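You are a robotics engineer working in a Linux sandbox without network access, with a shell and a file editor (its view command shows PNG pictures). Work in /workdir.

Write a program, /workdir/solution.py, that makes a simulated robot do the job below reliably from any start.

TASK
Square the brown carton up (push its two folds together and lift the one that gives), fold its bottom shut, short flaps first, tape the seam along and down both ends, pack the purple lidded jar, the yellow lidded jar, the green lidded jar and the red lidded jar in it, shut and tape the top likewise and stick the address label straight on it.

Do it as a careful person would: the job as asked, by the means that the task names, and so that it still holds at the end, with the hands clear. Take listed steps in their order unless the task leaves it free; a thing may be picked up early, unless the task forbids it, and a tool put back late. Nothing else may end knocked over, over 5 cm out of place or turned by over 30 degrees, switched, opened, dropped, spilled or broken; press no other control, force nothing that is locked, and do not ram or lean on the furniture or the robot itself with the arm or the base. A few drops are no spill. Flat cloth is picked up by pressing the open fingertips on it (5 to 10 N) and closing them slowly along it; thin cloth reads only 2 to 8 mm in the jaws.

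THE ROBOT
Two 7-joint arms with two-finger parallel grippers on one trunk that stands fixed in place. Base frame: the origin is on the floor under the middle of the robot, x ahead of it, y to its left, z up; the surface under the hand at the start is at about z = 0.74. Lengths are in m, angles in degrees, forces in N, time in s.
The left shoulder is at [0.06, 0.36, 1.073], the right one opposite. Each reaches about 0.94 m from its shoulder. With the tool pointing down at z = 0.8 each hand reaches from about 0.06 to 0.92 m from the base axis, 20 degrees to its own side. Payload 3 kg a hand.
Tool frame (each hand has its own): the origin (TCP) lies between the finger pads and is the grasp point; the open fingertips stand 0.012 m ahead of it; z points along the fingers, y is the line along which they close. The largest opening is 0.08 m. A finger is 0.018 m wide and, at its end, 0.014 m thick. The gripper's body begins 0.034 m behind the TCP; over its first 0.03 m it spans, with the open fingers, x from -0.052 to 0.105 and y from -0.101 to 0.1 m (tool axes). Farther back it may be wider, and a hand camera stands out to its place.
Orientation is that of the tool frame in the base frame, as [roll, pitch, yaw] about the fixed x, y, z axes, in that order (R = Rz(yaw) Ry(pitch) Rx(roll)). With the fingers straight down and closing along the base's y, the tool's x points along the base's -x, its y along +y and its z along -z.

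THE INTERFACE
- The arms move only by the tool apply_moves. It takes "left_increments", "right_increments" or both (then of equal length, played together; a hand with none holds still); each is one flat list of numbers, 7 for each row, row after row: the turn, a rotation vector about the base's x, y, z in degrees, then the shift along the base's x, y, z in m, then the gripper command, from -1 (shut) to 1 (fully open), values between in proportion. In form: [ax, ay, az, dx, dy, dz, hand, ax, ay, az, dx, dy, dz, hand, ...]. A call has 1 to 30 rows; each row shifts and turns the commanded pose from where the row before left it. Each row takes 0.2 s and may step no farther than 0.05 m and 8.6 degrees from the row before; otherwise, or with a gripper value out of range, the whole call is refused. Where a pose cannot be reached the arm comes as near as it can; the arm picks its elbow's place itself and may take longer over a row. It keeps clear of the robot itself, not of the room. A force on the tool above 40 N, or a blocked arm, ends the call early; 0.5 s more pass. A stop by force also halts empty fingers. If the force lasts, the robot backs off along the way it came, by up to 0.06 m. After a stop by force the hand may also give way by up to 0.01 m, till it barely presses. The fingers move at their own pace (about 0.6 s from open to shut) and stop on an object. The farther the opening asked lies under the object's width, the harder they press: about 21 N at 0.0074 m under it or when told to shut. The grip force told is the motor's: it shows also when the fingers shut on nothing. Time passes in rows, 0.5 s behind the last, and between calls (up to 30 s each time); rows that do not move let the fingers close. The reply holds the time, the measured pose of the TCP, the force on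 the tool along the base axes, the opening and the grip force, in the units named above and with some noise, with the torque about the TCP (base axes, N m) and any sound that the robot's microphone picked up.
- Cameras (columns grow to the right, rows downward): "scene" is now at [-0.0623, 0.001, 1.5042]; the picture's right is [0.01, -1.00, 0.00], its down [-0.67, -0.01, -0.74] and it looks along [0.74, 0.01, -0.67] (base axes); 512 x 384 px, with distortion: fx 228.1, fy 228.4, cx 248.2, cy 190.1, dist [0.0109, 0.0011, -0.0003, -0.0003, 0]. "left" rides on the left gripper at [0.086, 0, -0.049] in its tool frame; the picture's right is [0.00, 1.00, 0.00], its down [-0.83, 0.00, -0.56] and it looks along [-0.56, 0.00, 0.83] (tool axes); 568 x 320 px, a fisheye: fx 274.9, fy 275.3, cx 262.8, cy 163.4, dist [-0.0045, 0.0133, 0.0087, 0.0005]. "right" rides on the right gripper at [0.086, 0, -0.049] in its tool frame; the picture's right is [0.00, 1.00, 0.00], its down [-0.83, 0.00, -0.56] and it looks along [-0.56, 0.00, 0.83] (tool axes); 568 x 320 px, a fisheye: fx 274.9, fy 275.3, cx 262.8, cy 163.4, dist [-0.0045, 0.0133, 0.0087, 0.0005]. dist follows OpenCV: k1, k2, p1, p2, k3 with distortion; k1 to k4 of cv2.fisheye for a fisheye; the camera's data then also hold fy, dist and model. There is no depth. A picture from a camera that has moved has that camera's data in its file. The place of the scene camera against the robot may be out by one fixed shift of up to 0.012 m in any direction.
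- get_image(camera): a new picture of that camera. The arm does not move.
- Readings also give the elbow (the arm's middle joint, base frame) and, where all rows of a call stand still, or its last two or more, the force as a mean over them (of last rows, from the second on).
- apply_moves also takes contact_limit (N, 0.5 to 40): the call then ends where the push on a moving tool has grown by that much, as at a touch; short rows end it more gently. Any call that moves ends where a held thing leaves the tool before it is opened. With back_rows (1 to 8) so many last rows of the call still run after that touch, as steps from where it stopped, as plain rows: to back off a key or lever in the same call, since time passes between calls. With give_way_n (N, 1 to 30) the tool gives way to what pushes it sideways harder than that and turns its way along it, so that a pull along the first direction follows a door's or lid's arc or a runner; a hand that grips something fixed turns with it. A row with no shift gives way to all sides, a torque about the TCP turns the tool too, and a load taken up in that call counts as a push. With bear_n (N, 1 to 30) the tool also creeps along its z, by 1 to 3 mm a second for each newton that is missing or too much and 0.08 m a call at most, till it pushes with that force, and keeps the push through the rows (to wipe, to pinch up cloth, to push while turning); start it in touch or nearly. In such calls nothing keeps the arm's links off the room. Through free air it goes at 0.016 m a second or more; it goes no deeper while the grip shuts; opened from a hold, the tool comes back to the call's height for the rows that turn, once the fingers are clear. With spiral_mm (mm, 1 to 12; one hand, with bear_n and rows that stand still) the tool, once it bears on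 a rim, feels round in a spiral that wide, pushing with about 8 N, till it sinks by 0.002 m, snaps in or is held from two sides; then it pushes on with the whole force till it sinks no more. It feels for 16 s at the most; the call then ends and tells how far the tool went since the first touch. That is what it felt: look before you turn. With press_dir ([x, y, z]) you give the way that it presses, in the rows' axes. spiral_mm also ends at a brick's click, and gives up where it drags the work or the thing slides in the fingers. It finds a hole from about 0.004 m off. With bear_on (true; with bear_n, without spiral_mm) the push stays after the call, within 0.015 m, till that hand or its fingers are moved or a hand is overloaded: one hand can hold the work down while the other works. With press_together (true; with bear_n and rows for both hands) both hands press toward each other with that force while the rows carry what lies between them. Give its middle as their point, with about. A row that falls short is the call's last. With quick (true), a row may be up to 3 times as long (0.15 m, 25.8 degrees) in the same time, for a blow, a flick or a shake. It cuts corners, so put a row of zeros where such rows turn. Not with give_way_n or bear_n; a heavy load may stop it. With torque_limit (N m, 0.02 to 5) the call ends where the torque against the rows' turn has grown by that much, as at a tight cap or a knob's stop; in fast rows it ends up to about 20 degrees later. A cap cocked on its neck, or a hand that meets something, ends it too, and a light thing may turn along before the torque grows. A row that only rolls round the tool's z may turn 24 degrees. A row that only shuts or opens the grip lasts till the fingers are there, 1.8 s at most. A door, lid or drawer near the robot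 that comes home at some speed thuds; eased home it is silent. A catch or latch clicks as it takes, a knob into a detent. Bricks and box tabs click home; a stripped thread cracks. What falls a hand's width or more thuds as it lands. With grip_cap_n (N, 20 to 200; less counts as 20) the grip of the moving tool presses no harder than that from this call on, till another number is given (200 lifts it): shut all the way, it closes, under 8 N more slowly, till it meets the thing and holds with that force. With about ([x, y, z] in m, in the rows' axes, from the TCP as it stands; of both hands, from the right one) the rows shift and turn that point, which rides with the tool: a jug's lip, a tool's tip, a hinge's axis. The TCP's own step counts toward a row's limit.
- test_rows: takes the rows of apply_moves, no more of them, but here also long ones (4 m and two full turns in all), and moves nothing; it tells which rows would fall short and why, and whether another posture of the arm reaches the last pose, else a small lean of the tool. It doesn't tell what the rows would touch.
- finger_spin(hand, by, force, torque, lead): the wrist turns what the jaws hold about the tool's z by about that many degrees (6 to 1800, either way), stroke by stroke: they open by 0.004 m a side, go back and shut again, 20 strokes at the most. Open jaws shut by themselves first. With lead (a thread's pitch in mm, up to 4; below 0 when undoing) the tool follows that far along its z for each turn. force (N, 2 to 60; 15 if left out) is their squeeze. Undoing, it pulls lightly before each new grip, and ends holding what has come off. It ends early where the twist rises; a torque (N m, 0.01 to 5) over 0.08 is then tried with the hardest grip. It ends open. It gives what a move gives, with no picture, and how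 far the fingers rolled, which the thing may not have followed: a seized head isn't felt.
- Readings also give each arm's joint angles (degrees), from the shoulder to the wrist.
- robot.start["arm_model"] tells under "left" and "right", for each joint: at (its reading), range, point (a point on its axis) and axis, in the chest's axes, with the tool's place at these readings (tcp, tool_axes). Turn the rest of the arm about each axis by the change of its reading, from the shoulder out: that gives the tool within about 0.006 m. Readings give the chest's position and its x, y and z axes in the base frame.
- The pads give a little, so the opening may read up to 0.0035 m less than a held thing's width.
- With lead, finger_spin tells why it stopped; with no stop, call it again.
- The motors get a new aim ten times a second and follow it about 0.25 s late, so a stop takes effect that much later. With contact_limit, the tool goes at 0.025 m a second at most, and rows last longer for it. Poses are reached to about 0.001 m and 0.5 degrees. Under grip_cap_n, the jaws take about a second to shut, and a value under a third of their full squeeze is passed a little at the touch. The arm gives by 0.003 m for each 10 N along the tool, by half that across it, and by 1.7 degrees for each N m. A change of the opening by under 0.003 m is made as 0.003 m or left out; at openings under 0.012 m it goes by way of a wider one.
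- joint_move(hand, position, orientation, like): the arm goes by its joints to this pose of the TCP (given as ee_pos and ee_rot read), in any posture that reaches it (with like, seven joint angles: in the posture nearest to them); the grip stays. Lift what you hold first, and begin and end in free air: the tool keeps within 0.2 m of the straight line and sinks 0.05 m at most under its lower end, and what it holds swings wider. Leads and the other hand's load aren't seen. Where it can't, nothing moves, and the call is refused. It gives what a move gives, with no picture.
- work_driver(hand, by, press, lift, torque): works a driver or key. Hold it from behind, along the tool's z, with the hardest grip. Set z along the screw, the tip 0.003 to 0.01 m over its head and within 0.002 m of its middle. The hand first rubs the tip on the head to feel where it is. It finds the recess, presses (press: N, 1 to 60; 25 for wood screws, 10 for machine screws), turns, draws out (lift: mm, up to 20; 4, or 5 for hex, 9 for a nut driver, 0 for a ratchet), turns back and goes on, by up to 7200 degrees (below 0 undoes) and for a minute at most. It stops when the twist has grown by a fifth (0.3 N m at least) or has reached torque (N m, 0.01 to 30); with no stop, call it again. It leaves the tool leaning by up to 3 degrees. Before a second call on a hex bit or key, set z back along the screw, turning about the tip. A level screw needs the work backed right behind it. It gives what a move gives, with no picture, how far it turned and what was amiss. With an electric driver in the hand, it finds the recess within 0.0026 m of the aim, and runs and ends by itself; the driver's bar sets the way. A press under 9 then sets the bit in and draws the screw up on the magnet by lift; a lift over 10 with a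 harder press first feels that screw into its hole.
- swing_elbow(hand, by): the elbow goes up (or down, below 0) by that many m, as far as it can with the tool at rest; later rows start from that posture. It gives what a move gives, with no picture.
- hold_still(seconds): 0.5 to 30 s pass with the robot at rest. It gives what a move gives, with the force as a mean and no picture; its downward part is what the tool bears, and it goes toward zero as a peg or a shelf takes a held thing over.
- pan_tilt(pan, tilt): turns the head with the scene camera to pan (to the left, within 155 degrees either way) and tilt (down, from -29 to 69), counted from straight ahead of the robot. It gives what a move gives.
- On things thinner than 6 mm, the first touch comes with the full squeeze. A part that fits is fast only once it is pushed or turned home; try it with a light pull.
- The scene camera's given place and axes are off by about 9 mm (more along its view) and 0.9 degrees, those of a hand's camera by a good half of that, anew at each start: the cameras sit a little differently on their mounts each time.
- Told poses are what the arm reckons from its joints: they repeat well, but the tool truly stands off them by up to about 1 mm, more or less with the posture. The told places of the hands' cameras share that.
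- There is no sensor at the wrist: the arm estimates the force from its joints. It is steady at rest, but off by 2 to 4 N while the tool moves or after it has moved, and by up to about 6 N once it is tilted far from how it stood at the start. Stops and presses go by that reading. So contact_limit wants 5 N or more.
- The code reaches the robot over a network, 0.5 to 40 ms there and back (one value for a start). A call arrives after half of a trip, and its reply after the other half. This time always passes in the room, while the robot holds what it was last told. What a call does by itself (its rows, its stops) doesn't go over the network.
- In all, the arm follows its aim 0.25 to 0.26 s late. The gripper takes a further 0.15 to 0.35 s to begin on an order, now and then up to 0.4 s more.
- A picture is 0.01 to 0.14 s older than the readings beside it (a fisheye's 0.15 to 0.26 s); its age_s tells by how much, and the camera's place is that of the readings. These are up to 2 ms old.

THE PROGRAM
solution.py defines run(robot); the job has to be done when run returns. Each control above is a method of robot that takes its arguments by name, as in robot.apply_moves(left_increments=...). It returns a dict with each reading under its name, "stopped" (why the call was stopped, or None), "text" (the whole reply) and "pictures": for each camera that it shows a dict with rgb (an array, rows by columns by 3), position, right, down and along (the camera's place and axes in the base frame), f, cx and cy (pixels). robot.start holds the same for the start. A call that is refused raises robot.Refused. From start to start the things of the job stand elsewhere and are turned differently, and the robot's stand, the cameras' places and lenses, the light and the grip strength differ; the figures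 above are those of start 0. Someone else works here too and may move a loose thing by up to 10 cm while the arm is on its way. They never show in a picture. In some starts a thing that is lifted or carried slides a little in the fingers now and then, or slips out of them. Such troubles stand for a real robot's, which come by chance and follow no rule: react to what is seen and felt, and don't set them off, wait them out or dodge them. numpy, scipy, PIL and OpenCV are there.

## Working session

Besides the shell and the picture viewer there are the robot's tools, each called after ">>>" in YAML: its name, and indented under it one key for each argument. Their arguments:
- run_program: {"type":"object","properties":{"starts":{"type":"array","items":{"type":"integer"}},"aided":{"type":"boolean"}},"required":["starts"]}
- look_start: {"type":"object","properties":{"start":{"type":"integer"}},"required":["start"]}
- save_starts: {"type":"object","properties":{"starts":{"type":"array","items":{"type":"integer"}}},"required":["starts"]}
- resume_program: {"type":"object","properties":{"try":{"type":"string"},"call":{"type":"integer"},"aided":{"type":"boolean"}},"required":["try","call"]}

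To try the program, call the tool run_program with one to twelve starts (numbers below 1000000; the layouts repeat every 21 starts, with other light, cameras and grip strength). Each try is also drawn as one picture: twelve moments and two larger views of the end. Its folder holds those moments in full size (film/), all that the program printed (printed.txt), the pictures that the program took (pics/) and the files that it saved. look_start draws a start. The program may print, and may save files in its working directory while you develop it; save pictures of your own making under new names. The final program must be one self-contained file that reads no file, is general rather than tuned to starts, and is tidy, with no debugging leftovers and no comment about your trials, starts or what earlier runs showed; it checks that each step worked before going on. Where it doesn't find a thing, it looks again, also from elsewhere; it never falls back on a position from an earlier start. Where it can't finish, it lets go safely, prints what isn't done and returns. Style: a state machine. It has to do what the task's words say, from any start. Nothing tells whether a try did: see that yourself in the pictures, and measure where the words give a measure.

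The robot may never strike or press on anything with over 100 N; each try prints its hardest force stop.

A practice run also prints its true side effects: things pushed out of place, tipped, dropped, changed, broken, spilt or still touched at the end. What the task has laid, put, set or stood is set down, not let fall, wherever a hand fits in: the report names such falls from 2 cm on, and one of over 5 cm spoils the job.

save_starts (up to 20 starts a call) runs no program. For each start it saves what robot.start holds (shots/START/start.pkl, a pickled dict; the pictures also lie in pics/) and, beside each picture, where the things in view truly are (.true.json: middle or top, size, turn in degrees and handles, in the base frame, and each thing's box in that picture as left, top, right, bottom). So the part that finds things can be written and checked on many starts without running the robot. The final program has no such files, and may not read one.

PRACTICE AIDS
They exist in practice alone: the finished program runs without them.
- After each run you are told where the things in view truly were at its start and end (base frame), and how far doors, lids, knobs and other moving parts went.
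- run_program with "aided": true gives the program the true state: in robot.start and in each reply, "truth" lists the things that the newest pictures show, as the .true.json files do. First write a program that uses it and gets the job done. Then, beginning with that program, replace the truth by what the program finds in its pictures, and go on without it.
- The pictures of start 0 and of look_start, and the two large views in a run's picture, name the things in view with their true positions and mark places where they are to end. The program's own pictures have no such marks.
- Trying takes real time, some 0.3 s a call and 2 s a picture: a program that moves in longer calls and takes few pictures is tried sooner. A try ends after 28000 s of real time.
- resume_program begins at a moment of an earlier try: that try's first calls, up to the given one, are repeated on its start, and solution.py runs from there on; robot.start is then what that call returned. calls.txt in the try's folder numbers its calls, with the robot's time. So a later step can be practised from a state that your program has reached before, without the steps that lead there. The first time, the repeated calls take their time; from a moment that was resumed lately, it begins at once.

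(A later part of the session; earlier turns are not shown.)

```bash
cd /workdir; sed -n 460,920p src/c_job.py
```

```text
        return self.scan("tape gun", finder, "right", GUN_VIEWS)

    @staticmethod
    def tipped(place, yaw, pitch, clearance):
        """The tool's pose over `place` that has the gun nose down by `pitch` and so far above the table."""
        gun = rot(Z, yaw) @ rot(Y, pitch)
        return level(place, TABLE + clearance + (gun @ (GUN_HOLD - GUN_NOSE))[2]), gun @ GUN_TOOL

    def on_handle(self, gun):
        return self.tipped(gun.at(GUN_HOLD), gun.yaw, 0, 0)

    def nose_down(self, place, clearance):
        return self.tipped(place, self.carton.yaw - 90, 90, clearance)

    def tipping(self, place, yaw):
        """The path from lying to hanging, on which the gun stays close above the table."""
        return [self.tipped(place, between(yaw, self.carton.yaw - 90, share), 90 * share, 0.03)
                for share in np.linspace(0, 1, 9)]

    def check_seat(self):
        if not self.eyes.handle_seated(self.eyes.glance("right")):
            raise Setback("the tape gun has slid in the fingers")

    def take_gun(self):
        arms = self.arms
        for _ in range(3):
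            gun = self.find_gun()
            if gun.quarters or abs(gun.pitch) > 5:
                break
            hold, tool = self.on_handle(gun)
            arms.go(right=(hold - 0.14 * tool[:, 2], tool, opening(0.05)))
            gun = self.eyes.gun_again(self.eyes.shoot("right"), gun)
            if gun is None:
                continue
            hold, tool = self.on_handle(gun)
            arms.go(right=(hold - 0.05 * tool[:, 2], tool))
            if not arms.go(right=(hold,), step=0.015, contact_limit=10):
                raise Setback("the fingers have met something above the handle")
            self.gun_home, self.gun_astray, self.jut = self.gun_home or gun, True, 0.0
            self.grasp("tape gun", "right", HANDLE[1])
            arms.go(right=self.tipping(hold, gun.yaw))
            return "carry_gun"
        self.gun_astray = self.gun_home is not None
        raise Setback("the tape gun does not lie ready")

    def carry_gun(self):
        """Takes the hanging gun low to the carton's side, and just above the label feeder round its far corner."""
        arms, carton, behind = self.arms, self.carton, AT_WALL + 0.055
        arms.go(right=self.nose_down(carton.at(0.04, -0.165, 0), 0.03))
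        self.check_seat()
        arms.go(right=[self.nose_down(carton.at(u, v, 0), FEEDER_TOP + 0.015 - TABLE)
                       for u, v in ((0.075, -0.155), (behind, -0.135), (behind, -0.04))]
                + [self.roller_at(AT_WALL + 0.012, -0.05, 5)], step=0.048)
        return "tape_far_end"

    def roller_at(self, u, z, tilt, twist=0.0):
        """The tool's pose that has the gun's roller there on the seam, its handle tilted toward +u."""
        carton = self.carton
        gun = frame(-carton.v, -(Z * cosd(tilt) + carton.u * sind(tilt)))
        return carton.at(u, 0, z) + gun @ (GUN_HOLD - GUN_ROLLER - self.jut * X), gun @ GUN_TOOL @ rot(Z, twist)

    def roll(self, *places, step=0.005, turn=3):
        self.arms.go(right=[self.roller_at(*place) for place in places], step=step, turn=turn)

    def roll_on_lid(self, *places):
        """Rolls under a steady push; the hand's height then tells how far the gun has slid in the fingers."""
        arms, path = self.arms, [self.roller_at(u, ROLLER_RADIUS, tilt) for u, tilt in places]
        arms.bear_down("right", path, max(1.0, ROLLER_PUSH + GUN_WEIGHT + self.hanging), step=0.005, turn=3)
        rise = (arms.aim["right"][0] - path[-1][0])[2] / cosd(places[-1][1])
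        if self.jut + rise < -0.025:
            raise Setback("the lid is not under the roller")
        self.jut += rise

    def tape_far_end(self):
        """Starts the tape on the far wall; twisting the handle in the jaws is what presses the roller on."""
        arms = self.arms
        twist = max(6.0, 17 - 1.1 * (arms.reading["right_gripper_force"] - 21))
        for more in (0, 6):
            self.check_seat()
            self.roll((AT_WALL - 0.003, -0.05, 5), (AT_WALL - 0.003, -0.05, 5, twist + more))
            arms.sounds.clear()
            self.roll((AT_WALL - 0.003, -0.002, 5, twist + more + 7))
            if arms.heard("rip"):
                break
            self.roll((AT_WALL + 0.003, -0.002, 5), (AT_WALL + 0.003, -0.045, 5))
        else:
            raise Setback("the tape does not stick")
        self.roll((AT_WALL - 0.003, 0.016, 5), (AT_WALL - 0.005, 0.036, 5), step=0.012, turn=6)
        self.check_seat()
        self.roll((0.088, 0.036, 3), step=0.012)
        self.jut, self.hanging = 0.036 - ROLLER_RADIUS, arms.force("right")[2]
        return "tape_seam"

    def tape_seam(self):
        """Halfway, the tape holds the flaps, and the left hand goes aside to hold the carton by its rim."""
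        arms, carton = self.arms, self.carton
        carton.shut, carton.flaps = True, dict.fromkeys(FLAPS, 90.0)
        self.roll_on_lid(*[(0.088, 3)] * 12)
        self.roll_on_lid((0.02, 3))
        tool = leaning(carton.v, 40)
        rim = carton.at(0.02, 0.055, 0) - tool @ vec(FINGER_HALF, 0, TIP)
        arms.go(left=arms.shifted("left", 0.02 * Z), step=0.01)
        arms.go(left=[arms.shifted("left", 0.05 * Z), (carton.at(-0.1, 0.12, 0.08), rot(Z, -45) @ arms.aim["left"][1]),
                      (rim + 0.05 * Z + 0.04 * carton.v, tool, opening(0.05)), (rim + 0.008 * Z,)])
        self.press_down("left", 22, 0.035)
        self.roll_on_lid((-0.02, -4), (-0.055, -14))
        self.roll_on_lid((-0.082, -23))
        return "tape_near_end"

    def tape_near_end(self):
        """Rolls down the near wall, pressing till the jaws just give."""
        arms, carton = self.arms, self.carton
        depth, tilt = -0.008, -84
        self.roll((-0.094, 0.009, -28), (-0.106, 0.014, -42), (depth - AT_WALL, 0.008, -62),
                  (depth - AT_WALL, -0.008, tilt), step=0.028, turn=7)
        gap, rest = arms.gap("right"), arms.force("right") @ carton.u
        depth += 0.004
        for z in (-0.008, -0.019, -0.03, -0.041, -0.052):
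            self.roll((depth - AT_WALL, z, tilt))
            while depth < 0.02 and arms.gap("right") < gap + 0.001:
                push = rest - arms.force("right") @ carton.u
                if push > ROLLER_PUSH - 1:
                    break
                depth += 0.004 if push < 2 else 0.002
                self.roll((depth - AT_WALL, z, tilt))
        return "lay_gun"

    def lay_gun(self):
        """Draws the gun aside, which parts the tape, and rolls it onto its plate on the short way to its place."""
        arms, carton, home = self.arms, self.carton, self.gun_home
        hold, _ = self.on_handle(home)
        way = ((carton.at(-AT_WALL - 0.21, -0.165, 0), 0.108, carton.yaw + 12, 90),
               (vec(self.edge - 0.06, -0.3, 0), 0.09, home.yaw / 2, 60),
               (home.at(GUN_HOLD - 0.11 * X), 0.065, home.yaw, 20), (hold, 0.056, home.yaw, 0))
        arms.go(right=[self.roller_at(-AT_WALL - 0.015, -0.052, -84)]
                + [(level(place, TABLE + z), rot(Z, yaw) @ rot(X, roll) @ GUN_TOOL) for place, z, yaw, roll in way])
        self.set_down(hold)
        arms.go(left=arms.shifted("left", 0.02 * Z), right=(hold + 0.02 * Z,), step=0.01)
        arms.go(left=(carton.at(0, 0.16, 0.14), leaning(carton.v, 10)), right=(hold + 0.08 * Z,))
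        return "seize_gun"

    def return_gun(self):
        """Takes a gun that may hang from its handle's end back over the feeder, and turns the hand upright on it."""
        arms, carton, start = self.arms, self.carton, self.trail()[0] - 0.16 * X
        here = arms.aim["right"][0]
        u, v = carton.locate(here)
        if v > -0.2:
            aside, tool = self.nose_down(carton.at(max(u, -0.14), -0.2, 0), 0.19)
            arms.go(right=(level(aside, max(aside[2], here[2])), tool))
        arms.go(right=[self.nose_down(start, 0.19)] + [(start, tool) for _, tool in self.tipping(start, 0)[::-1]])
        return "trail_gun"

    def trail(self):
        return [level(self.gun_home.at(GUN_TAIL) + ahead * X, TABLE + z) for ahead, z in TRAIL]

    def trail_gun(self):
        """Lays down a gun that hangs from its handle's end: the hand backs away, and the nose stays behind."""
        arms, (*path, end), tool = self.arms, self.trail(), self.arms.aim["right"][1]
        arms.go(right=[(place, frame(between(tool[:, 2], -Z, upright), tool[:, 0]))
                       for place, upright in zip((*path, end + 0.02 * Z), (0, 0, 0, 0.5, 1, 1, 1))], step=0.02, turn=5)
        self.set_down(end)
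        self.withdraw()
        return "seize_gun"

    def seize_gun(self):
        """Takes the gun up by its handle, however it lies, unless it lies where it was found."""
        arms, home = self.arms, self.gun_home
        self.gun = gun = self.find_gun()
        if gun.quarters == 0 and abs(gun.pitch) < 5 and gun.near(home, 0.025, 10):
            self.gun_astray = False
            return "take_stock"
        flip = gun.quarters == 2 and gun.near(home, 0.05, 20)
        hold = gun.at(GUN_TAIL if flip else GUN_WAIST)
        gun.yaw = np.clip(gun.yaw, -122, 192)       # the closing jaws turn the gun by the rest

        def stretch(tool):
            return max(UPRIGHT_REACH, np.linalg.norm((hold - WRIST * tool[:, 2] - SHOULDER["right"])[:2]))

        tool = min((rot(Z, gun.yaw) @ rot(Y, max(0, gun.pitch) + lean) @ DOWN for lean in range(-16, 21, 4)),
                   key=stretch)
        arms.go(right=self.turning(between(hold, SHOULDER["right"], 0.15), OVERHEAD, 0, gun.yaw))
        arms.go(right=(None, tool, opening(0.06)))
        arms.go(right=[(hold - 0.12 * tool[:, 2],), (level(hold, max(hold[2], TABLE + 0.02)),)], contact_limit=10)
        self.grasp("stray gun", "right", HANDLE[1 + gun.quarters % 2])
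        return "flip_gun" if flip else "bring_gun"

    @staticmethod
    def turning(place, z, yaw, last_yaw, lean=0.0):
        return [(level(place, z), rot(Z, turn) @ rot(Y, -lean) @ DOWN) for turn in np.linspace(yaw, last_yaw, 4)]

    def bring_gun(self):
        """Lowers the gun onto its place; one that stood on edge is tilted there, so that it sinks onto its plate."""
        arms, home, quarters = self.arms, self.gun_home, self.gun.quarters
        here, place = arms.aim["right"][0], home.at(GUN_WAIST)
        height = max(here[2], OVERHEAD if self.carton.locate(here)[1] > -0.2 else 0.93)
        if quarters % 2 == 0 and self.gun.near(home, 0.12, 25):     # near enough to be dragged
            height = here[2]
        arms.go(right=[(level(between(here, SHOULDER["right"], 0.05), height),), (level(place, height),)]
                + self.turning(place, height, self.gun.yaw, home.yaw, GUN_DROOP))
        tool, rest = arms.aim["right"][1], 0.0
        if quarters % 2:
            tool, rest = rot(heading(home.yaw), -35 * quarters) @ tool, 0.035 - 0.015 * quarters
        arms.go(right=(level(place, min(height, place[2] + rest + 0.09)), tool), step=0.02)
        self.set_down(place + rest * Z)
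        self.withdraw()
        return "seize_gun"

    def flip_gun(self):
        """Raises a gun that lies on its roll till it hangs, and turns it about, to lay it down on its other side."""
        arms, (start, *path) = self.arms, self.trail()
        turning = self.turning(between(start, path[0], 0.8), start[2], self.gun.yaw, 166)
        arms.go(right=[(place,) for place in path[-3::-1]] + turning, step=0.03)
        arms.go(right=[(None, rot(Y, 10) @ turning[-1][1]), (start, rot(Y, -42) @ turning[-1][1])], step=0.015, turn=5)
        return "trail_gun"

    def check_tape(self):
        """The tape has to lie along the whole seam and down both end walls."""
        arms, carton, eyes = self.arms, self.carton, self.eyes

        def over_end(hand, aside):
            end = -SIDE[hand]
            return carton.at(end * 0.135, SIDE[hand] * aside, 0.1), leaning(end * carton.u, of(hand, (10, -5)))

        shares = [eyes.taped(eyes.latest, carton, (carton.at(-0.09, 0, 0), carton.at(0.09, 0, 0)), Z)]
        arms.both(lambda h: [over_end(h, 0.13), over_end(h, 0.03)])
        views = eyes.shoot(*HANDS)
        arms.both(lambda h: over_end(h, 0.13))
        for end in (-1, 1):
            u = end * (HALF_LENGTH + CARD / 2)
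            shares.append(eyes.taped(views, carton, (carton.at(u, 0, -0.008), carton.at(u, 0, -0.042)), end * carton.u))
        self.taped = min(shares) > 0.9
        if self.taped:
            return "take_stock"
        self.hover(*HANDS)
        return "hold_shut"

    # ---- turning over

    def turn_over(self):
        """Clasps the long walls between both hands and rolls the carton onto its bottom."""
        arms, carton, goal = self.arms, self.carton, self.on_work_spot(upright=True)

        def clasp(height, place, roll, pitch, slack):
            """Both hands' poses; their fingertips grip only while they meet the wall nearly square."""
            across, poses = place.v, {}
            reach = HALF_WIDTH + CARD / 2 + TIP * cosd(pitch) + FINGER_HALF * abs(sind(pitch)) + slack
            for hand in HANDS:
                outward = SIDE[hand] * across
                tool = rot(across, roll) @ frame(-outward * cosd(pitch) - Z * sind(pitch), -Z)
                poses[hand] = (level(place.lid, height) + reach * outward, tool)
            return poses

        def through(*stages, **options):
            arms.both(lambda h: [clasp(*stage)[h] for stage in stages], **options)

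        low, high, squeeze = 0.846, 0.93, -0.006
        rest = TABLE + carton.lid[2] - low + 0.003
        for hand in HANDS:
            arms.move(hand, (carton.at(-0.03, SIDE[hand] * 0.2, 0.14), leaning(-carton.u, 0), OPEN))
            arms.swing(hand, *clasp(0.97, carton, 0, 30, 0.08)[hand], CLASP_POSTURE[hand])
        through((high, carton, 0, 20, 0.03), (low, carton, 0, 11, 0.012))
        through((low, carton, 0, 11, squeeze), step=0.004)
        through((low + 0.02, carton, 0, 11, squeeze), step=0.006)
        through((high, goal, 0, 8, squeeze), step=0.015, turn=3)
        through(*[(high, goal, roll, 8 - 16 * roll / 180, squeeze) for roll in range(5, 181, 5)], turn=5.1)
        through((rest + 0.015, goal, 180, -11, squeeze), step=0.015)
        through((rest, goal, 180, -11, squeeze), step=0.004)
        through((rest, goal, 180, -11, 0.01), step=0.004)
        through((rest + 0.03, goal, 180, -30, 0.03), (rest + 0.16, goal, 180, -35, 0.1))
        self.carton, self.taped = goal, False
        for hand in HANDS:
            arms.swing(hand, goal.at(-0.03, SIDE[hand] * 0.2, 0.17), leaning(-goal.u, 0), PLAIN_POSTURE[hand])
        return "take_stock"

    # ---- packing

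    def unpacked(self):
        return [colour for colour in JARS if colour not in self.packed]

    def find_jar(self, colour, finder):
        return self.scan(f"{colour} jar", lambda views: finder(views, colour, *JAR_AREA), "left", JAR_VIEWS)

    @staticmethod
    def on_lid(lid):
        """The hand tips forward where the jar is too far for it upright."""
        away = level(lid - SHOULDER["left"], 0)
        tip = math.degrees(math.asin(np.clip((np.linalg.norm(away) - UPRIGHT_REACH) / WRIST, 0, 0.6)))
        return lid + (TIP - JAR_PINCH) * Z, leaning(-unit(away), tip)

    def take_jar(self):
        arms, (colour, *others) = self.arms, self.unpacked()
        arms.go(right=RIGHT_ASIDE)
        try:
            lid = self.find_jar(colour, self.eyes.jar)
        except Setback:
            return "raise_jar"
        neighbours = [self.eyes.jar(self.eyes.latest, other, *JAR_AREA) for other in others]
        for _ in range(3):
            hold, tool = self.on_lid(lid)
            arms.go(left=(hold + 0.06 * Z, tool, opening(0.068)))
            lid = self.eyes.jar(self.eyes.shoot("left"), colour, lid, 0.12)
            if lid is None:
                return "raise_jar"
            if np.linalg.norm(self.on_lid(lid)[0] - hold) < 0.012:
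                break
        hold, tool = self.on_lid(lid)
        arms.go(left=(hold + 0.025 * Z, tool), step=0.015)
        if not arms.go(left=(hold,), step=0.005, contact_limit=8):
            raise Setback("the fingers have met something above the lid")
        self.jar_foot = tool.T @ (lid - JAR_HEIGHT * Z - hold)
        self.grasp(f"{colour} jar", "left", 2 * LID_RADIUS)
        self.carry_jar(hold, neighbours)
        return "put_jar"

    def packing_pose(self, u, v, foot):
        """The tool's pose that has the held jar's foot there; the camera keeps off the flap next to the jar's place."""
        tool = leaning(-np.sign(JAR_PLACES[self.unpacked()[0]][1]) * self.carton.v, 0)
        return level(self.carton.at(u, v, 0), foot) - tool @ self.jar_foot, tool

    def carry_jar(self, hold, neighbours):
        """Brings the jar up to the carton's side; it stays low unless another jar is in its way."""
        goal = self.packing_pose(-0.02, 0.27, TABLE + 0.025)
        way = np.linspace(hold, goal[0], 20)
        if any(lid is None or np.linalg.norm((way - lid)[:, :2], axis=1).min() < 2 * LID_RADIUS + 0.012
               for lid in neighbours):
            self.arms.go(left=(hold + (JAR_HEIGHT + 0.025) * Z,), step=0.025)
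            goal = self.packing_pose(-0.02, 0.27, BOARD_TOP + JAR_HEIGHT + 0.015)
        self.arms.go(left=goal, step=0.025)

    def put_jar(self):
        arms, carton, (u, v) = self.arms, self.carton, JAR_PLACES[self.unpacked()[0]]
        over_flap = carton.lid[2] + FLAP * cosd(carton.flaps["left"]) + 0.016
        place, _ = self.packing_pose(u, v, TABLE + 2 * CARD)
        arms.go(left=[self.packing_pose(*point) for point in
                      ((u, 0.21, over_flap), (u, 0.09, over_flap), (u, v, carton.lid[2] + 0.016))])
        arms.go(left=(place + 0.04 * Z,), step=0.015)
        if not arms.go(left=(place + 0.016 * Z,), step=0.005, contact_limit=12):
            raise Setback("the jar has met something on its way into the carton")
        self.set_down(place)
        arms.go(left=(place + 0.05 * Z,), step=0.01)
        arms.go(left=[(level(place, 0.96),), (carton.at(-0.03, 0.06, 0.14), DOWN)])
        return "take_stock"

    def raise_jar(self):
        """Takes a jar that lies on its side by its lid."""
        arms, colour = self.arms, self.unpacked()[0]

        def on_jar(middle, yaw):
            turn = np.clip((yaw + 215) % 360 - 215, -200, 130)      # the closing jaws turn the jar by the rest
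            return self.turning(middle - LID_HOLD * heading(yaw), middle[2] + 0.001, 0, turn, LID_LEAN)

        middle, yaw = self.find_jar(colour, self.eyes.fallen_jar)
        path = on_jar(middle, yaw)
        arms.go(left=[(place + 0.22 * Z, tool) for place, tool in path] + [(path[-1][0] + 0.12 * Z,)])
        seen = self.eyes.fallen_jar(self.eyes.shoot("left"), colour, middle, 0.08)
        if seen is None:
            raise Setback(f"the {colour} jar is no longer where it lay")
        hold, tool = on_jar(*seen)[-1]
        arms.go(left=(hold + 0.06 * Z, tool))
        if not arms.go(left=(hold,), step=0.005, contact_limit=8):
            raise Setback("the fingers have met something beside the fallen jar")
        self.grasp("fallen jar", "left", 2 * LID_RADIUS)
        return "stand_jar"

    def stand_jar(self):
        """Stands the jar in front of the board, with the hand coming in from the side."""
        arms, place = self.arms, vec(self.edge + 0.065, 0.22, TABLE + JAR_HEIGHT / 2 + LID_HOLD)
        tool = frame(heading(-70) * cosd(LID_LEAN) - Z * sind(LID_LEAN), Z)
        arms.go(left=(level(arms.aim["left"][0], 0.92),), step=0.025)
        arms.swing("left", level(place, 0.92), tool, JAR_POSTURE)
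        arms.go(left=(place + 0.015 * Z,), step=0.015)
        self.set_down(place)
        arms.go(left=[(place - 0.05 * tool[:, 2], tool, OPEN), (level(place - 0.05 * tool[:, 2], 0.95),)], step=0.015)
        arms.swing("left", vec(0.6, 0.25, 1.0), DOWN, PLAIN_POSTURE["left"])
        return "take_jar"

    # ---- labelling

    def fetch_label(self):
        """Pinches the label's overhanging end and peels it off the feeder."""
        arms = self.arms
        middle, yaw = self.scan("label", lambda views: self.eyes.label(views, *LABEL_AREA, 0, 40), "right", LABEL_VIEWS)
        ahead = heading(yaw)
        tool = frame(ahead * cosd(42) - Z * sind(42), -heading(yaw + 90))

        def tips(x, z):
            return middle + (x + LABEL_PINCH - LABEL_LENGTH / 2) * ahead + z * Z - TIP * tool[:, 2], tool

        arms.go(left=(self.carton.at(0, 0.2, 0.14),), right=(vec(0.6, -0.33, 1.0), rot(Z, 90) @ DOWN, opening(0.03)))
        arms.swing("right", *tips(-0.06, 0.13), LABEL_POSTURE)
        arms.go(right=tips(-0.04, 0.07))
        seen = self.eyes.label(self.eyes.shoot("right"), middle, 0.012, yaw, 4)
        if seen is None:
            raise Setback("the label is no longer where it was")
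        middle = seen[0]
        arms.go(right=tips(-0.035, 0), step=0.02)
        arms.go(right=tips(0, 0), step=0.008)
        arms.set_grip("right", opening(0.016))
        arms.go(right=[tips(0.002, 0.01), tips(0.006, 0.02)], step=0.005)
        arms.set_grip("right", SHUT)
        arms.go(right=[tips(*place) for place in ((0.01, 0.04), (0.015, 0.07), (0, 0.11), (-0.03, 0.15))], step=0.008)
        if arms.gap("right") < 0.0001:
            raise Setback("the label is not between the fingers")
        return "lay_label"

    def lay_label(self):
        """Touches the hanging end down and rolls the label onto the lid; the left hand keeps it there."""
        arms, carton = self.arms, self.carton
        tool = frame(carton.u * cosd(35) - Z * sind(35), -carton.v)
        end = LABEL_PLACE[0] + LABEL_LENGTH / 2

        def tips(back, z):
            return carton.at(end - back, LABEL_PLACE[1], z) - TIP * tool[:, 2], tool

        arms.go(right=tips(0.068, 0.13))
        arms.go(right=[tips(*place) for place in ((0.068, 0.07), (0.082, 0.05), (0.092, 0.03), (0.0965, 0.017))],
                step=0.004)
        press = rot(carton.u, -12) @ frame(-Z, carton.u)
        arms.go(left=[(carton.at(0.06, 0.14, 0.08), press, SHUT), (carton.at(end, LABEL_PLACE[1], 0.05),),
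                      (carton.at(end - 0.013, LABEL_PLACE[1], 0.018),)])
        self.press_down("left", 8, 0.015)
        arms.set_grip("right", opening(0.014))
        arms.go(right=[tips(0.105, 0.019), tips(0.12, 0.02), tips(0.15, 0.03)], step=0.003)
        arms.go(left=arms.shifted("left", 0.05 * Z), right=tips(0.2, 0.12))
        arms.go(left=[(carton.at(0.03, 0.14, 0.12),), (carton.at(-0.03, 0.2, 0.14), leaning(carton.v, 5), OPEN)])
        return "smooth_label"

    def smooth_label(self):
        arms, carton = self.arms, self.carton
        tool = leaning(-carton.u, 0)
        arms.swing("right", carton.at(-0.06, -0.05, 0.14), tool, PLAIN_POSTURE["right"])
        for gap in (0.004, 0.042):
            path = []
            for u in LABEL_PLACE[0] + np.linspace(1, -1, 7) * (LABEL_LENGTH / 2 - 0.008):
                path += [(carton.at(u, LABEL_PLACE[1], z), tool, opening(gap)) for z in (0.018, 0.005, 0.005, 0.018)]
            arms.go(right=(carton.at(0, LABEL_PLACE[1], 0.04), tool, opening(gap)))
            arms.go(right=path, step=0.005)
        return "check_label"

    def check_label(self):
        carton = self.hover(*HANDS)
        seen = self.eyes.label(self.eyes.latest, carton.at(*LABEL_PLACE, 0), 0.04, carton.yaw, 40)
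        if seen is None:
            raise Setback("the label is not on the lid")
        self.labelled = abs(seen[1] - carton.yaw) < 5
        return "stand_clear" if self.labelled else "give_up"

    def stand_clear(self):
        self.arms.both(lambda h: (vec(0.5, SIDE[h] * 0.3, OVERHEAD), DOWN, OPEN))
        return "done"


def run(robot):
    Job(robot).work()
```

```bash
cd /workdir; cat src/b_see.py
```

```text
# ---------------------------------------------------------------- pictures


HUES = {"purple": (295, 25), "yellow": (54, 8), "green": (125, 30), "red": (4, 10)}     # middle and spread


class View:
    """A hand camera's picture; `mount` is the shift and the turn by which the camera sits off its told place."""

    def __init__(self, picture, mount):
        self.rgb = np.ascontiguousarray(picture["rgb"])
        self.lens = np.array([[picture["f"], 0, picture["cx"]], [0, picture["fy"], picture["cy"]], [0, 0, 1]])
        self.bend = vec(*picture["dist"])
        axes = np.column_stack([picture[axis] for axis in ("right", "down", "along")])
        self.told = vec(*picture["position"]), Rotation.from_matrix(axes).as_matrix()
        self.remount(mount)

    def remount(self, mount):
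        position, axes = self.told
        self.eye = position + axes @ mount[:3]
        self.axes = axes @ Rotation.from_rotvec(mount[3:]).as_matrix()

    def px(self, points):
        seen = (points - self.eye) @ self.axes
        aside = np.hypot(seen[..., 0], seen[..., 1]) + 1e-9
        angle = np.arctan2(aside, seen[..., 2])
        scale = angle * np.polyval([*self.bend[::-1], 1], np.minimum(angle, 1.4) ** 2) / aside
        return seen[..., :2] * scale[..., None] * np.diag(self.lens)[:2] + self.lens[:2, 2]

    def on(self, pixels, z):
        """Where the rays through these pixels meet the level z."""
        plain = cv2.fisheye.undistortPoints(np.reshape(pixels, (-1, 1, 2)).astype(float), self.lens, self.bend)
        rays = np.column_stack([plain[:, 0], np.ones(len(plain))]) @ self.axes.T
        return self.eye + rays * (z - self.eye[2]) / rays[:, 2:]

    def sample(self, image, points, outside=0.0):
        return pick(image, self.px(points), outside)

    def shows(self, points):
        pixels = self.px(points)
        return ((pixels > 4) & (pixels < vec(*self.rgb.shape[1::-1]) - 5)).all(axis=-1)

    def ridges(self):
        """The picture's edges, thinned, as their clearness times the cosine and sine of twice their normal's angle."""
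        lab = blurred(cv2.cvtColor(self.rgb.astype(np.float32) / 255, cv2.COLOR_RGB2Lab), 0.8)
        across, down = (cv2.Scharr(lab, -1, *order) / 32 for order in ((1, 0), (0, 1)))
        double = blurred(np.dstack([(across ** 2 - down ** 2).sum(axis=2), 2 * (across * down).sum(axis=2)]), 0.7)
        power, angle = cv2.cartToPolar(double[..., 0], double[..., 1])
        normal = np.dstack([np.cos(angle / 2), np.sin(angle / 2)])
        pixels = np.dstack(np.meshgrid(*map(np.arange, power.shape[::-1])))
        crest = (power >= pick(power, pixels + normal)) & (power > pick(power, pixels - normal))
        return double * (crest / (power + max(1.5, 4 * np.median(power))))[..., None]

    @functools.lru_cache(8)
    def edges(self, width):
        spread = blurred(self.ridges, width) * (width * math.sqrt(2 * math.pi))
        return spread / np.maximum(1, np.linalg.norm(spread, axis=2, keepdims=True))

    @functools.lru_cache(8)
    def tint(self, colour):
        """How much each pixel is of this colour, from 0 to 1."""
        smooth = blurred(self.rgb.astype(np.float32) / 255, 1.0)
        hue, saturation, brightness = cv2.split(cv2.cvtColor(smooth, cv2.COLOR_RGB2HSV))
        if colour == "white":
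            return np.clip(3 - saturation / 0.1, 0, 1) * (brightness > 0.5)
        middle, spread = HUES[colour]
        return np.exp(-0.5 * (((hue - middle + 180) % 360 - 180) / spread) ** 2) * np.clip(saturation / 0.12 - 1, 0, 1)

    def project(self, dashes):
        """The middles of short pieces of edge in the picture, and their normals."""
        ends = self.px(dashes)
        along = ends[..., 1, :] - ends[..., 0, :]
        along /= np.linalg.norm(along, axis=-1, keepdims=True) + 1e-9
        return ends.mean(axis=-2), along[..., ::-1] * (-1, 1)

    def support(self, pixels, normals, width):
        """How clearly the picture has edges with these normals at these pixels, from -1 to 1."""
        found, x, y = pick(self.edges(width), pixels), normals[..., 0], normals[..., 1]
        return found[..., 0] * (x * x - y * y) + found[..., 1] * 2 * x * y


def pick(image, pixels, outside=0.0):
    table = np.reshape(pixels, (-1, pixels.shape[-2], 2)).astype(np.float32)
    values = cv2.remap(image, table, None, cv2.INTER_LINEAR, borderValue=(outside,) * 4)
    return values.reshape(pixels.shape[:-1] + image.shape[2:])


def blurred(image, width):
    return cv2.GaussianBlur(image, (0, 0), width)


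def grid(corner, far_corner, pitch, z):
    x, y = (np.arange(a, b, pitch) for a, b in zip(corner, far_corner))
    return np.stack(np.broadcast_arrays(x[:, None], y[None, :], z), axis=-1)


def grain_matches(views, spots, reach):
    """Pairs of pixels that show the same spot of the table's grain, with how sharply each pair is fixed."""
    half, plans, matches = 14, [], []
    for view in views:
        grey = np.log(view.rgb.astype(np.float32).sum(axis=2) + 10)
        plan = view.sample(grey, spots, np.nan)
        plan[np.linalg.norm(spots - view.eye, axis=2) > 0.55] = np.nan
        plans.append(blurred(plan, 0.8) - cv2.blur(np.nan_to_num(plan), (11, 11)))
    wide, pitch = half + reach, spots[1, 0, 0] - spots[0, 0, 0]
    for a, b in itertools.combinations(range(len(views)), 2):
        for i, j in itertools.product(*(range(wide, size - wide, half) for size in spots.shape[:2])):
            patch = plans[a][i - half:i + half, j - half:j + half]
            around = plans[b][i - wide:i + wide, j - wide:j + wide]
            if np.isnan(patch).any() or np.isnan(around).any():
                continue
            likeness = cv2.matchTemplate(around, patch, cv2.TM_CCOEFF_NORMED)
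            m, n = np.unravel_index(likeness[1:-1, 1:-1].argmax(), (2 * reach - 1,) * 2)
            peak = likeness[m:m + 3, n:n + 3].astype(float)
            slope = vec(peak[2, 1] - peak[0, 1], peak[1, 2] - peak[1, 0]) / 2
            mixed = (peak[2, 0] + peak[0, 2] - peak[0, 0] - peak[2, 2]) / 4
            curve = np.array([[2 * peak[1, 1] - peak[0, 1] - peak[2, 1], mixed],
                              [mixed, 2 * peak[1, 1] - peak[1, 0] - peak[1, 2]]])
            sharpness, ways = np.linalg.eigh(curve)
            if peak[1, 1] < 0.6 or peak[1, 1] < peak.max() or sharpness[0] <= 0:
                continue
            shift = vec(m, n) + 1 - reach + np.linalg.solve(curve + 0.005 * np.eye(2), slope)
            weight = (ways * np.sqrt(np.maximum(sharpness - 0.02, 0))).T
            matches.append((a, b, views[a].px(spots[i, j]), views[b].px(spots[i, j] + pitch * vec(*shift, 0)), weight))
    return [np.array(column) for column in zip(*matches)]


def find_mount(views, spots):
    """The camera's mount that makes its pictures of the table agree, and the misfits that remain."""
    mount = np.zeros(6)
    for reach, tolerances in ((12, (0.002, 0.0008, 0.0003)), (4, (0.0002,))):
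        matches = grain_matches(views, spots, reach)
        if not matches:
            raise Setback("the table's grain does not show")
        first, second, here, there, weights = matches

        def misfit(trial):
            apart = np.zeros((len(weights), 3))
            for k, view in enumerate(views):
                view.remount(trial)
                for which, pixels, sign in ((first == k, here, 1), (second == k, there, -1)):
                    if which.any():
                        apart[which] += sign * view.on(pixels[which], TABLE)
            return np.einsum("nij,nj->ni", weights, apart[:, :2]).ravel()

        for tolerance in tolerances:
            mount = least_squares(misfit, mount, loss="cauchy", f_scale=tolerance, x_scale=[1, 1, 1, 3, 3, 3]).x
        errors = np.abs(misfit(mount)).reshape(-1, 2).max(axis=1)
    return mount, errors


# ---------------------------------------------------------------- shapes


def dashed(corners, pitch=0.01):
    """Short pieces of edge along a line through the corners."""
    pieces = []
    for a, b in zip(corners, corners[1:]):
        count = max(1, round(float(np.linalg.norm(b - a)) / pitch + 0.01))
        shares = (np.arange(count)[:, None] + vec(0.4, 0.6)) / count
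        pieces.append(a + shares[..., None] * (b - a))
    return np.concatenate(pieces)


def ring(middle, radius, count):
    angles = (np.arange(count)[:, None] + vec(0.4, 0.6)) * 2 * math.pi / count
    return middle + radius * np.stack([np.cos(angles), np.sin(angles), 0 * angles], axis=-1)


def oblong(half_x, half_y, z, pitch=0.01):
    return dashed([vec(i * half_x, j * half_y, z) for i, j in ((1, 1), (-1, 1), (-1, -1), (1, -1), (1, 1))], pitch)


class Shape:
    """A thing's edges; they depend on its x, y and yaw and on further values, each known to within its `leeway`."""
    leeway = (0.02, 0.02, 10)

    def __init__(self, outline=None, colour=None, spots=None):
        self.outline, self.colour, self.spots = outline, colour, spots

    def dashes(self, values):
        return self.outline @ rot(Z, values[2]).T + level(values, 0)

    def unhidden(self, values, view):
        return np.ones(len(self.outline), bool)

    def visible(self, values, view):
        return view.shows(self.dashes(values)[:, 0]) & self.unhidden(values, view)

    def coloured(self, values, views, shifts=np.zeros((1, 3))):
        """How well the thing's colour shows where it should, from 0 to 1."""
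        if self.colour is None:
            return np.ones(len(shifts))
        spots = self.spots @ rot(Z, values[2]).T + level(values, 0) + shifts[:, None]
        return np.max([view.sample(view.tint(self.colour), spots).mean(axis=1) for view in views], axis=0)

    def score(self, values, views):
        dashes = self.dashes(values)
        found = np.concatenate([view.support(*view.project(dashes), 1.2)[self.visible(values, view)] for view in views])
        least = 0.8 * max(self.unhidden(values, view).sum() for view in views)
        return found.sum() / max(len(found), least) * min(1.0, 1.5 * self.coloured(values, views)[0])

    def search(self, values, views, reach, swing, pitch=0.004, turn=2.0, width=4.0):
        """The best of a lattice of places and headings around `values`."""
        steps = np.arange(-round(reach / pitch), round(reach / pitch) + 1) * pitch
        shifts = vec(*[(x, y, 0) for x in steps for y in steps])
        masks = [np.flatnonzero(self.unhidden(values, view)) for view in views]
        thin = 1 + sum(map(len, masks)) // 250
        best, best_values = -np.inf, None
        for more in np.arange(-round(swing / turn), round(swing / turn) + 1) * turn:
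            trial = np.array(values, float)
            trial[2] += more
            dashes = self.dashes(trial)
            total = sum(view.support(*view.project(dashes[mask[::thin]] + shifts[:, None, None]), width).sum(axis=1)
                        for view, mask in zip(views, masks)) * self.coloured(trial, views, shifts)
            if total.max() > best:
                trial[:2] += shifts[total.argmax(), :2]
                best, best_values = total.max(), trial
        return best_values

    def sweep(self, values, views, index, choices, trust=1.0):
        """The best of these choices for one value, judged by the edges that it moves; `trust` favours small changes."""
        step = np.eye(len(values))[index]
        moved = np.abs(self.dashes(values + step) - self.dashes(values)).max(axis=(1, 2)) > 5e-4

        def merit(trial):
            dashes = self.dashes(trial)[moved]
            found = np.concatenate([view.support(*view.project(dashes), 2.5)[self.visible(trial, view)[moved]]
                                    for view in views])
            weight = trust if abs(trial[index] - values[index]) < 15 else 1.0
            return max(0.1, (found - 0.15).sum()) * weight * self.coloured(trial, views)[0] ** 2

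        return max((values + step * (choice - values[index]) for choice in choices), key=merit)

    def settle(self, values, views, windows=(4, 3, 2.2, 1.6, 1.2, 1.0, 1.0)):
        """Draws the shape onto the nearest edges in the pictures."""
        start, leeway = np.array(values, float), vec(*self.leeway)
        values, offsets = start.copy(), np.arange(-10, 10.1, 0.5)
        for window in windows:
            masks = [self.visible(values, view) for view in views]
            nudged = np.array([self.dashes(values + 0.01 * step) for step in [0 * leeway, *np.diag(leeway)]])
            slopes, profiles = [], []
            for view, mask in zip(views, masks):
                if mask.any():
                    pixels, normals = view.project(nudged[:, mask])
                    slopes.append(((pixels[1:] - pixels[0]) * normals[0]).sum(axis=2).T / 0.01)
                    across = pixels[0, :, None] + offsets[:, None] * normals[0, :, None]
                    profiles.append(np.maximum(0, view.support(across, normals[0, :, None], 0.8)) ** 2)
            if not slopes:
                break
            slopes, profiles, change = np.concatenate(slopes), np.concatenate(profiles), 0 * leeway
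            for _ in range(4):
                near = profiles * np.exp(-0.5 * ((offsets - (slopes @ change)[:, None]) / window) ** 2)
                mass = near.sum(axis=1) + 1e-9
                weighed = slopes.T * mass / (mass + 1)
                change = np.linalg.solve(weighed @ slopes + 30 * np.eye(len(leeway)),
                                         weighed @ (near @ offsets / mass) + 30 * (start - values) / leeway)
            values += change * leeway
        return values


class Cardboard(Shape):
    """The carton's twelve plates."""
    LENGTH, WIDTH = 0.19, 0.14

    def tube(self, corner, upper, lower):
        """Middles, axes and half sizes of the plates; x runs along the long walls and z along the tube."""
        side, plates = heading(corner), []
        walls = ((side * self.WIDTH / 2, Y), (-side * self.WIDTH / 2, -Y),
                 (-X * self.LENGTH / 2, heading(corner + 90)), (X * self.LENGTH / 2, heading(corner - 90)))
        for k, (middle, outward) in enumerate(walls):
            middle, along = middle + outward * CARD / 2, vec(-outward[1], outward[0], 0)
            length, inset = (self.LENGTH, 0.0) if k < 2 else (self.WIDTH, CARD)
            plates.append((middle, (along, Z, outward), (length / 2, WALL / 2, CARD / 2)))
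            for end, angle in ((Z, upper[k]), (-Z, lower)):
                way, normal = cosd(angle) * end - sind(angle) * outward, cosd(angle) * outward + sind(angle) * end
                plates.append((middle + (WALL / 2 - inset) * end + FLAP / 2 * way, (along, way, normal),
                               (length / 2 - CARD, FLAP / 2, CARD / 2)))
        return [np.array(part) for part in zip(*plates)]

    def locate(self, start, views, least):
        """Looks near `start` first, and farther off unless the carton is plainly there."""
        found = []
        for lattice in ((0.024, 8), (0.15, 39, 0.006, 3.0, 6.0)):
            values = self.unfold(self.settle(self.search(start, views, *lattice), views), views)
            found.append((self.score(values, views), values))
            note("card", values, found[-1][0])
            if found[-1][0] > least and np.linalg.norm((values - start)[:2]) < 0.02 and abs(values[2] - start[2]) < 7:
                break
        score, values = max(found, key=lambda pair: pair[0])
        return values if score > least else None

    def dashes(self, values):
        middles, axes, halves = self.plates(values)
        if self.outline is None:
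            self.outline = [np.concatenate([oblong(x, y, z, 0.014), oblong(x, y, -z, 0.014)]) for x, y, z in halves]
        return np.concatenate([own @ turn + middle for own, turn, middle in zip(self.outline, axes, middles)])

    def unhidden(self, values, view):
        points = self.dashes(values).mean(axis=1)
        middles, axes, halves = self.plates(values)
        eye = np.einsum("pij,pj->pi", axes, view.eye - middles)[:, None]
        rays = np.einsum("pij,nj->pni", axes, points - view.eye) + 1e-12
        faces = (np.array([halves, -halves])[:, :, None] * vec(0.99, 0.99, 0.9) - eye) / rays
        enters, leaves = faces.min(axis=0).max(axis=2), faces.max(axis=0).min(axis=2)
        return ~((enters < leaves) & (enters < 0.998)).any(axis=0)


class FlatShape(Cardboard):
    """Values: x, y, yaw and the angle by which the carton has opened."""
    leeway = (0.02, 0.02, 10, 10)

    def unfold(self, values, views):
        return self.settle(self.sweep(values, views, 3, range(1, 120, 2)), views)

    def plates(self, values):
        middles, axes, halves = self.tube(values[3], (0, 0, 0, 0), 0)
        turn = np.array([-Y, Z, -X]) @ rot(Z, values[2]).T
        return (middles + heading(values[3]) * self.WIDTH / 2) @ turn + level(values, TABLE + CARD), axes @ turn, halves


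class StandingShape(Cardboard):
    """Values: x, y, yaw, skew and the angles of the upper flaps."""
    leeway = (0.02, 0.02, 10, 5, 30, 30, 30, 30)

    def __init__(self, upright):
        super().__init__()
        self.upright = upright

    def unfold(self, values, views):
        """The long flaps' angles, and the short ones' unless the long ones hold them down."""
        for index in range(4, 8):
            if index >= 6 and min(values[4:6]) > FOLDED:
                values[index] = 88
            else:
                values = self.sweep(values, views, index, range(-100, 71, 2), 1.6)
        return self.settle(values, views)

    def plates(self, values):
        middles, axes, halves = self.tube(90 + values[3], values[4:], 90 if self.upright else 0)
        turn = rot(Z, values[2]).T
        height = TABLE + WALL / 2 + (CARD / 2 if self.upright else FLAP)
        return middles @ turn + level(values, height), axes @ turn, halves


class TapedShape(StandingShape):
    """The flaps are shut, and the tape hides the seam."""
    leeway = (0.02, 0.02, 10, 5, 0.01, 0.01, 0.01, 0.01)

    def unfold(self, values, views):
        return values

    def unhidden(self, values, view):
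        aside = (self.dashes(values).mean(axis=1) - level(values, 0)) @ heading(values[2] + 90)
        return super().unhidden(values, view) & (np.abs(aside) > 0.01)


def lid_shape(colour, top):
    return Shape(ring(top * Z, LID_RADIUS, 24), colour, ring(top * Z, 0.6 * LID_RADIUS, 8)[:, 0])


class FallenJarShape(Shape):
    """The jar on its side; its yaw is the heading of its foot."""

    def __init__(self, colour):
        axis, turn = (TABLE + LID_RADIUS) * Z, rot(Y, 90)
        rims = [ring(end * Z, radius, 24) @ turn.T
                for end, radius in ((-0.032, 0.025), (-0.021, 0.026), (0.031, 0.021))]
        sides = [dashed([vec(-0.032, y, 0), vec(0.026, y, 0)], 0.006) for y in (-0.026, 0.026)]
        band = ring(-0.027 * Z, LID_RADIUS, 16)[:, 0] @ turn.T
        super().__init__(np.concatenate([*(rim[rim[:, 0, 2] > 0.004] for rim in rims), *sides]) + axis,
                         colour, band[band[:, 2] > 0.012] + axis)

    def fit(self, views, guess, reach):
        """The score and the values of the best fit; the glass may lie to either side of the lid."""
        rough = self.search(level(guess, 0), views, reach, 180, 0.007, 20.0, 6.0)
        fits = [self.settle(self.search(start, views, 0.012, 20, 0.003, 4.0, 2.5), views)
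                for start in (rough, rough - 0.054 * heading(rough[2]) + 180 * Z)]
        return max(((self.score(values, views), values) for values in fits), key=lambda pair: pair[0])


def label_shape(z):
    return Shape(oblong(LABEL_LENGTH / 2, LABEL_WIDTH / 2, z), "white", oblong(0.048, 0.03, z, 0.03)[:, 0])


def redness(points, views):
    seen = [view.sample(view.tint("red"), points, np.nan) for view in views]
    return np.nansum(seen, axis=0) / np.maximum(np.isfinite(seen).sum(axis=0), min(2, len(views)))


class GunShape(Shape):
    """Values: the x, y and yaw of the handle's middle, its height, and the gun's pitch and roll."""

    def __init__(self, fallen):
        rims = [ring(level(middle, z), radius, count) for z in (0.025, -0.026) for middle, radius, count in
                ((GUN_ROLL, ROLL_RADIUS, 32), (GUN_ROLL, 0.037, 24), (GUN_ROLLER, 0.0115, 10))]
        handle = [oblong(*HANDLE[:2] / 2 - 0.001, z, 0.007) for z in (0.015, -0.015)]
        super().__init__(np.concatenate([*rims, *handle, dashed(GUN_PLATE)]), "red", np.linspace(-X, X, 6) * 0.05)
        self.leeway = (0.02, 0.02, 10, 0.02, 10, 20) if fallen else (0.02, 0.02, 10, 1e-5, 0.01, 0.01)
        self.rests = list(itertools.product(range(-24, 57, 8), range(0, 360, 90))) if fallen else [(0, 0)]

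    @staticmethod
    def gun(values):
        return Gun(level(values, values[3]), values[2], *values[4:])

    def dashes(self, values):
        gun = self.gun(values)
        return self.outline @ gun.turn.T + gun.handle

    def coloured(self, values, views, shifts=np.zeros((1, 3))):
        gun = self.gun(values)
        return redness(self.spots @ gun.turn.T + gun.handle + shifts[:, None], views).mean(axis=1)

    def unhidden(self, values, view):
        gun, inward = self.gun(values), np.cross(np.diff(GUN_PLATE, axis=0), Z)
        to_eye = np.outer(np.arange(0.004, 0.12, 0.003), unit(view.eye - gun.handle) @ gun.turn)
        sight = self.outline.mean(axis=1)[:, None] + to_eye
        in_handle = (np.abs(sight) < HANDLE / 2 - 0.0015).all(axis=2)
        in_roll = np.linalg.norm((sight - GUN_ROLL)[..., :2], axis=2) < ROLL_RADIUS - 0.001
        in_roll &= np.abs(sight[..., 2]) < 0.025
        in_plate = (sight @ inward.T > (GUN_PLATE[1:] * inward).sum(axis=1)).all(axis=2)
        in_plate &= np.abs(sight[..., 2] + 0.028) < 0.0016
        return ~(in_roll | in_handle | in_plate).any(axis=1)

    def trials(self, views):
        """Every way for the gun to rest on the table that has red where its handle is, and its support by edges."""
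        for pitch, roll in self.rests:
            z = TABLE + 0.001 - self.dashes(vec(0, 0, 0, 0, pitch, roll))[..., 2].min()
            spots = grid((0.42, -0.72), (1.05, 0.15), 0.008, z)
            places = spots[redness(spots, views) > 0.5] * (1, 1, 0)
            for yaw in range(0, 360, 8) if len(places) else ():
                values = vec(0, 0, yaw, z, pitch, roll)
                colour = self.coloured(values, views, places)
                reddest = np.argsort(-colour)[:12]
                if colour.max() > 0.55:
                    dashes = self.dashes(values) + places[reddest, None, None]
                    values[:2] = places[reddest[0], :2]
                    merit = colour[reddest] * sum(
                        view.support(*view.project(dashes[:, self.unhidden(values, view)][:, ::2]), 4.0).sum(axis=1)
                        for view in views)
                    values[:2] = places[reddest[merit.argmax()], :2]
                    yield merit.max(), values

    def locate(self, starts, views, least):
        settled = [self.settle(self.settle(values, views, (6, 5, 4, 3)), views) for values in starts]
        score, values = max(((self.score(values, views), values) for values in settled),
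                            key=lambda pair: pair[0], default=(0, None))
        note("gun", values, score)
        return self.gun(values) if score > least else None


class Eyes:
    """Finds the things in the hand cameras' pictures; each finder returns None where it sees none."""

    def __init__(self, arms):
        self.arms = arms
        self.mount = {h: np.zeros(6) for h in HANDS}
        self.latest = []

    def glance(self, hand):
        return View(self.arms.call("get_image", camera=hand)["pictures"][hand], self.mount[hand])

    def shoot(self, *hands):
        """Pictures from hands that have come to rest."""
        self.arms.wait(0.5)
        self.latest = [self.glance(hand) for hand in hands]
        return self.latest

    def calibrate(self, hand, views):
        """Learns from views of the table how the camera truly sits."""
        middle = np.mean([view.eye[1] for view in views])
        self.mount[hand], errors = find_mount(views, grid((0.55, middle - 0.3), (0.95, middle + 0.3), 0.0015, TABLE))
        return np.sum(errors < 0.0003) > 200

    @staticmethod
    def table_edge(views):
        spots = grid((0.45, -0.5), (0.7, 0.5), 0.001, TABLE)[:, ::10]
        steps = 0
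        for view in views:
            lab = view.sample(cv2.cvtColor(view.rgb.astype(np.float32) / 255, cv2.COLOR_RGB2Lab), spots, np.nan)
            steps += np.nansum(np.minimum(np.linalg.norm(lab[4:] - lab[:-4], axis=2), 20), axis=1)
        return float(spots[2 + np.argmax(steps), 0, 0])

    @staticmethod
    def flat(views, guess):
        shape, start = FlatShape(), vec(*guess.middle[:2], guess.yaw, guess.angle)
        values = shape.locate(start, views, 0.3)
        return None if values is None else Flat(values, values[2], values[3])

    @staticmethod
    def carton(views, guess):
        shape = (TapedShape if guess.shut else StandingShape)(guess.upright)
        start = vec(*guess.lid[:2], guess.yaw, guess.skew, *(guess.flaps[flap] for flap in FLAPS))
        values = shape.locate(start, views, 0.3)
        if values is None:
            return None
        return Carton(values, values[2], guess.upright, values[3], dict(zip(FLAPS, values[4:])), guess.shut)

    @staticmethod
    def taped(views, carton, strip, facing):
        """The share of a line on the carton that lies under tape, which is redder than the card beside it."""
        lines, leads = np.linspace(*strip, 16) + vec(-0.05, -0.008, 0.008, 0.05)[:, None, None] * carton.v, []
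        for view in views:
            if (view.eye - strip[0]) @ facing > 0.03:
                warmth = np.log((view.rgb[..., 0] + 5.0) / (view.rgb[..., 2] + 5.0)).astype(np.float32)
                rows = view.sample(blurred(warmth, 1.5), lines)
                leads.append(rows[1:3].min(axis=0) - rows[[0, 3]].mean(axis=0))
        note("tape", 0, np.max(leads, axis=0))
        return np.mean(np.max(leads, axis=0) > 0.2)

    @staticmethod
    def jar(views, colour, guess, reach, floors=(BOARD_TOP, TABLE)):
        """The middle of a standing jar's lid."""
        found = []
        for top in np.add(floors, JAR_HEIGHT):
            shape = lid_shape(colour, top)
            values = shape.settle(shape.search(level(guess, 0), views, reach, 0), views)
            found.append((shape.score(values, views), top, values))
        score, top, values = max(found, key=lambda item: item[:2])
        note("jar", values, [f[0] for f in found], shape.coloured(values, views))
        if score < 0.35 or score < 0.6 and score < FallenJarShape(colour).fit(views, values, 0.06)[0]:
            return None
        return level(values, top)

    @staticmethod
    def fallen_jar(views, colour, guess, reach):
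        """The middle of a jar that lies on its side, and the heading of its foot."""
        score, values = FallenJarShape(colour).fit(views, guess, reach)
        note("fallen", values, score)
        return (level(values, TABLE + LID_RADIUS), values[2]) if score > 0.35 else None

    def in_carton(self, views, colour, carton):
        """Whether the jar stands in the carton; one camera at least can see it there."""
        lids = (self.jar([view], colour, carton.lid, 0.08, (TABLE + 2 * CARD,)) for view in views)
        return any(lid is not None and carton.contains(lid) for lid in lids)

    @staticmethod
    def gun(views, fallen=False):
        """One view shows a gun that lies on its plate; it takes several to tell how else it may have fallen."""
        shape = GunShape(fallen)
        likeliest = sorted(shape.trials(views), key=lambda trial: -trial[0])[:8]
        return shape.locate([values for _, values in likeliest], views, 0.3 if fallen else 0.45)

    @staticmethod
    def gun_again(views, gun):
        return GunShape(False).locate([vec(*gun.handle[:2], gun.yaw, gun.handle[2], 0, 0)], views, 0.35)

    @staticmethod
    def handle_seated(view):
        """A gun that sits right in the fingers has its handle close before the lens."""
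        covered = (view.rgb.max(axis=2) < 50) | (view.tint("red") > 0.5)
        note("seat", 0, [covered.mean(), np.mean(view.rgb.max(axis=2) < 50)])
        return covered.mean() > 0.35

    @staticmethod
    def label(views, guess, reach, yaw, swing):
        """The middle and the heading of a label that lies level with `guess`."""
        shape = label_shape(guess[2])
        values = shape.settle(shape.search(vec(*guess[:2], yaw), views, reach, swing, turn=4.0), views)
        note("label", values, shape.score(values, views), shape.coloured(values, views))
        return (level(values, guess[2]), values[2]) if shape.score(values, views) > 0.45 else None


def note(*a):
    pass
```

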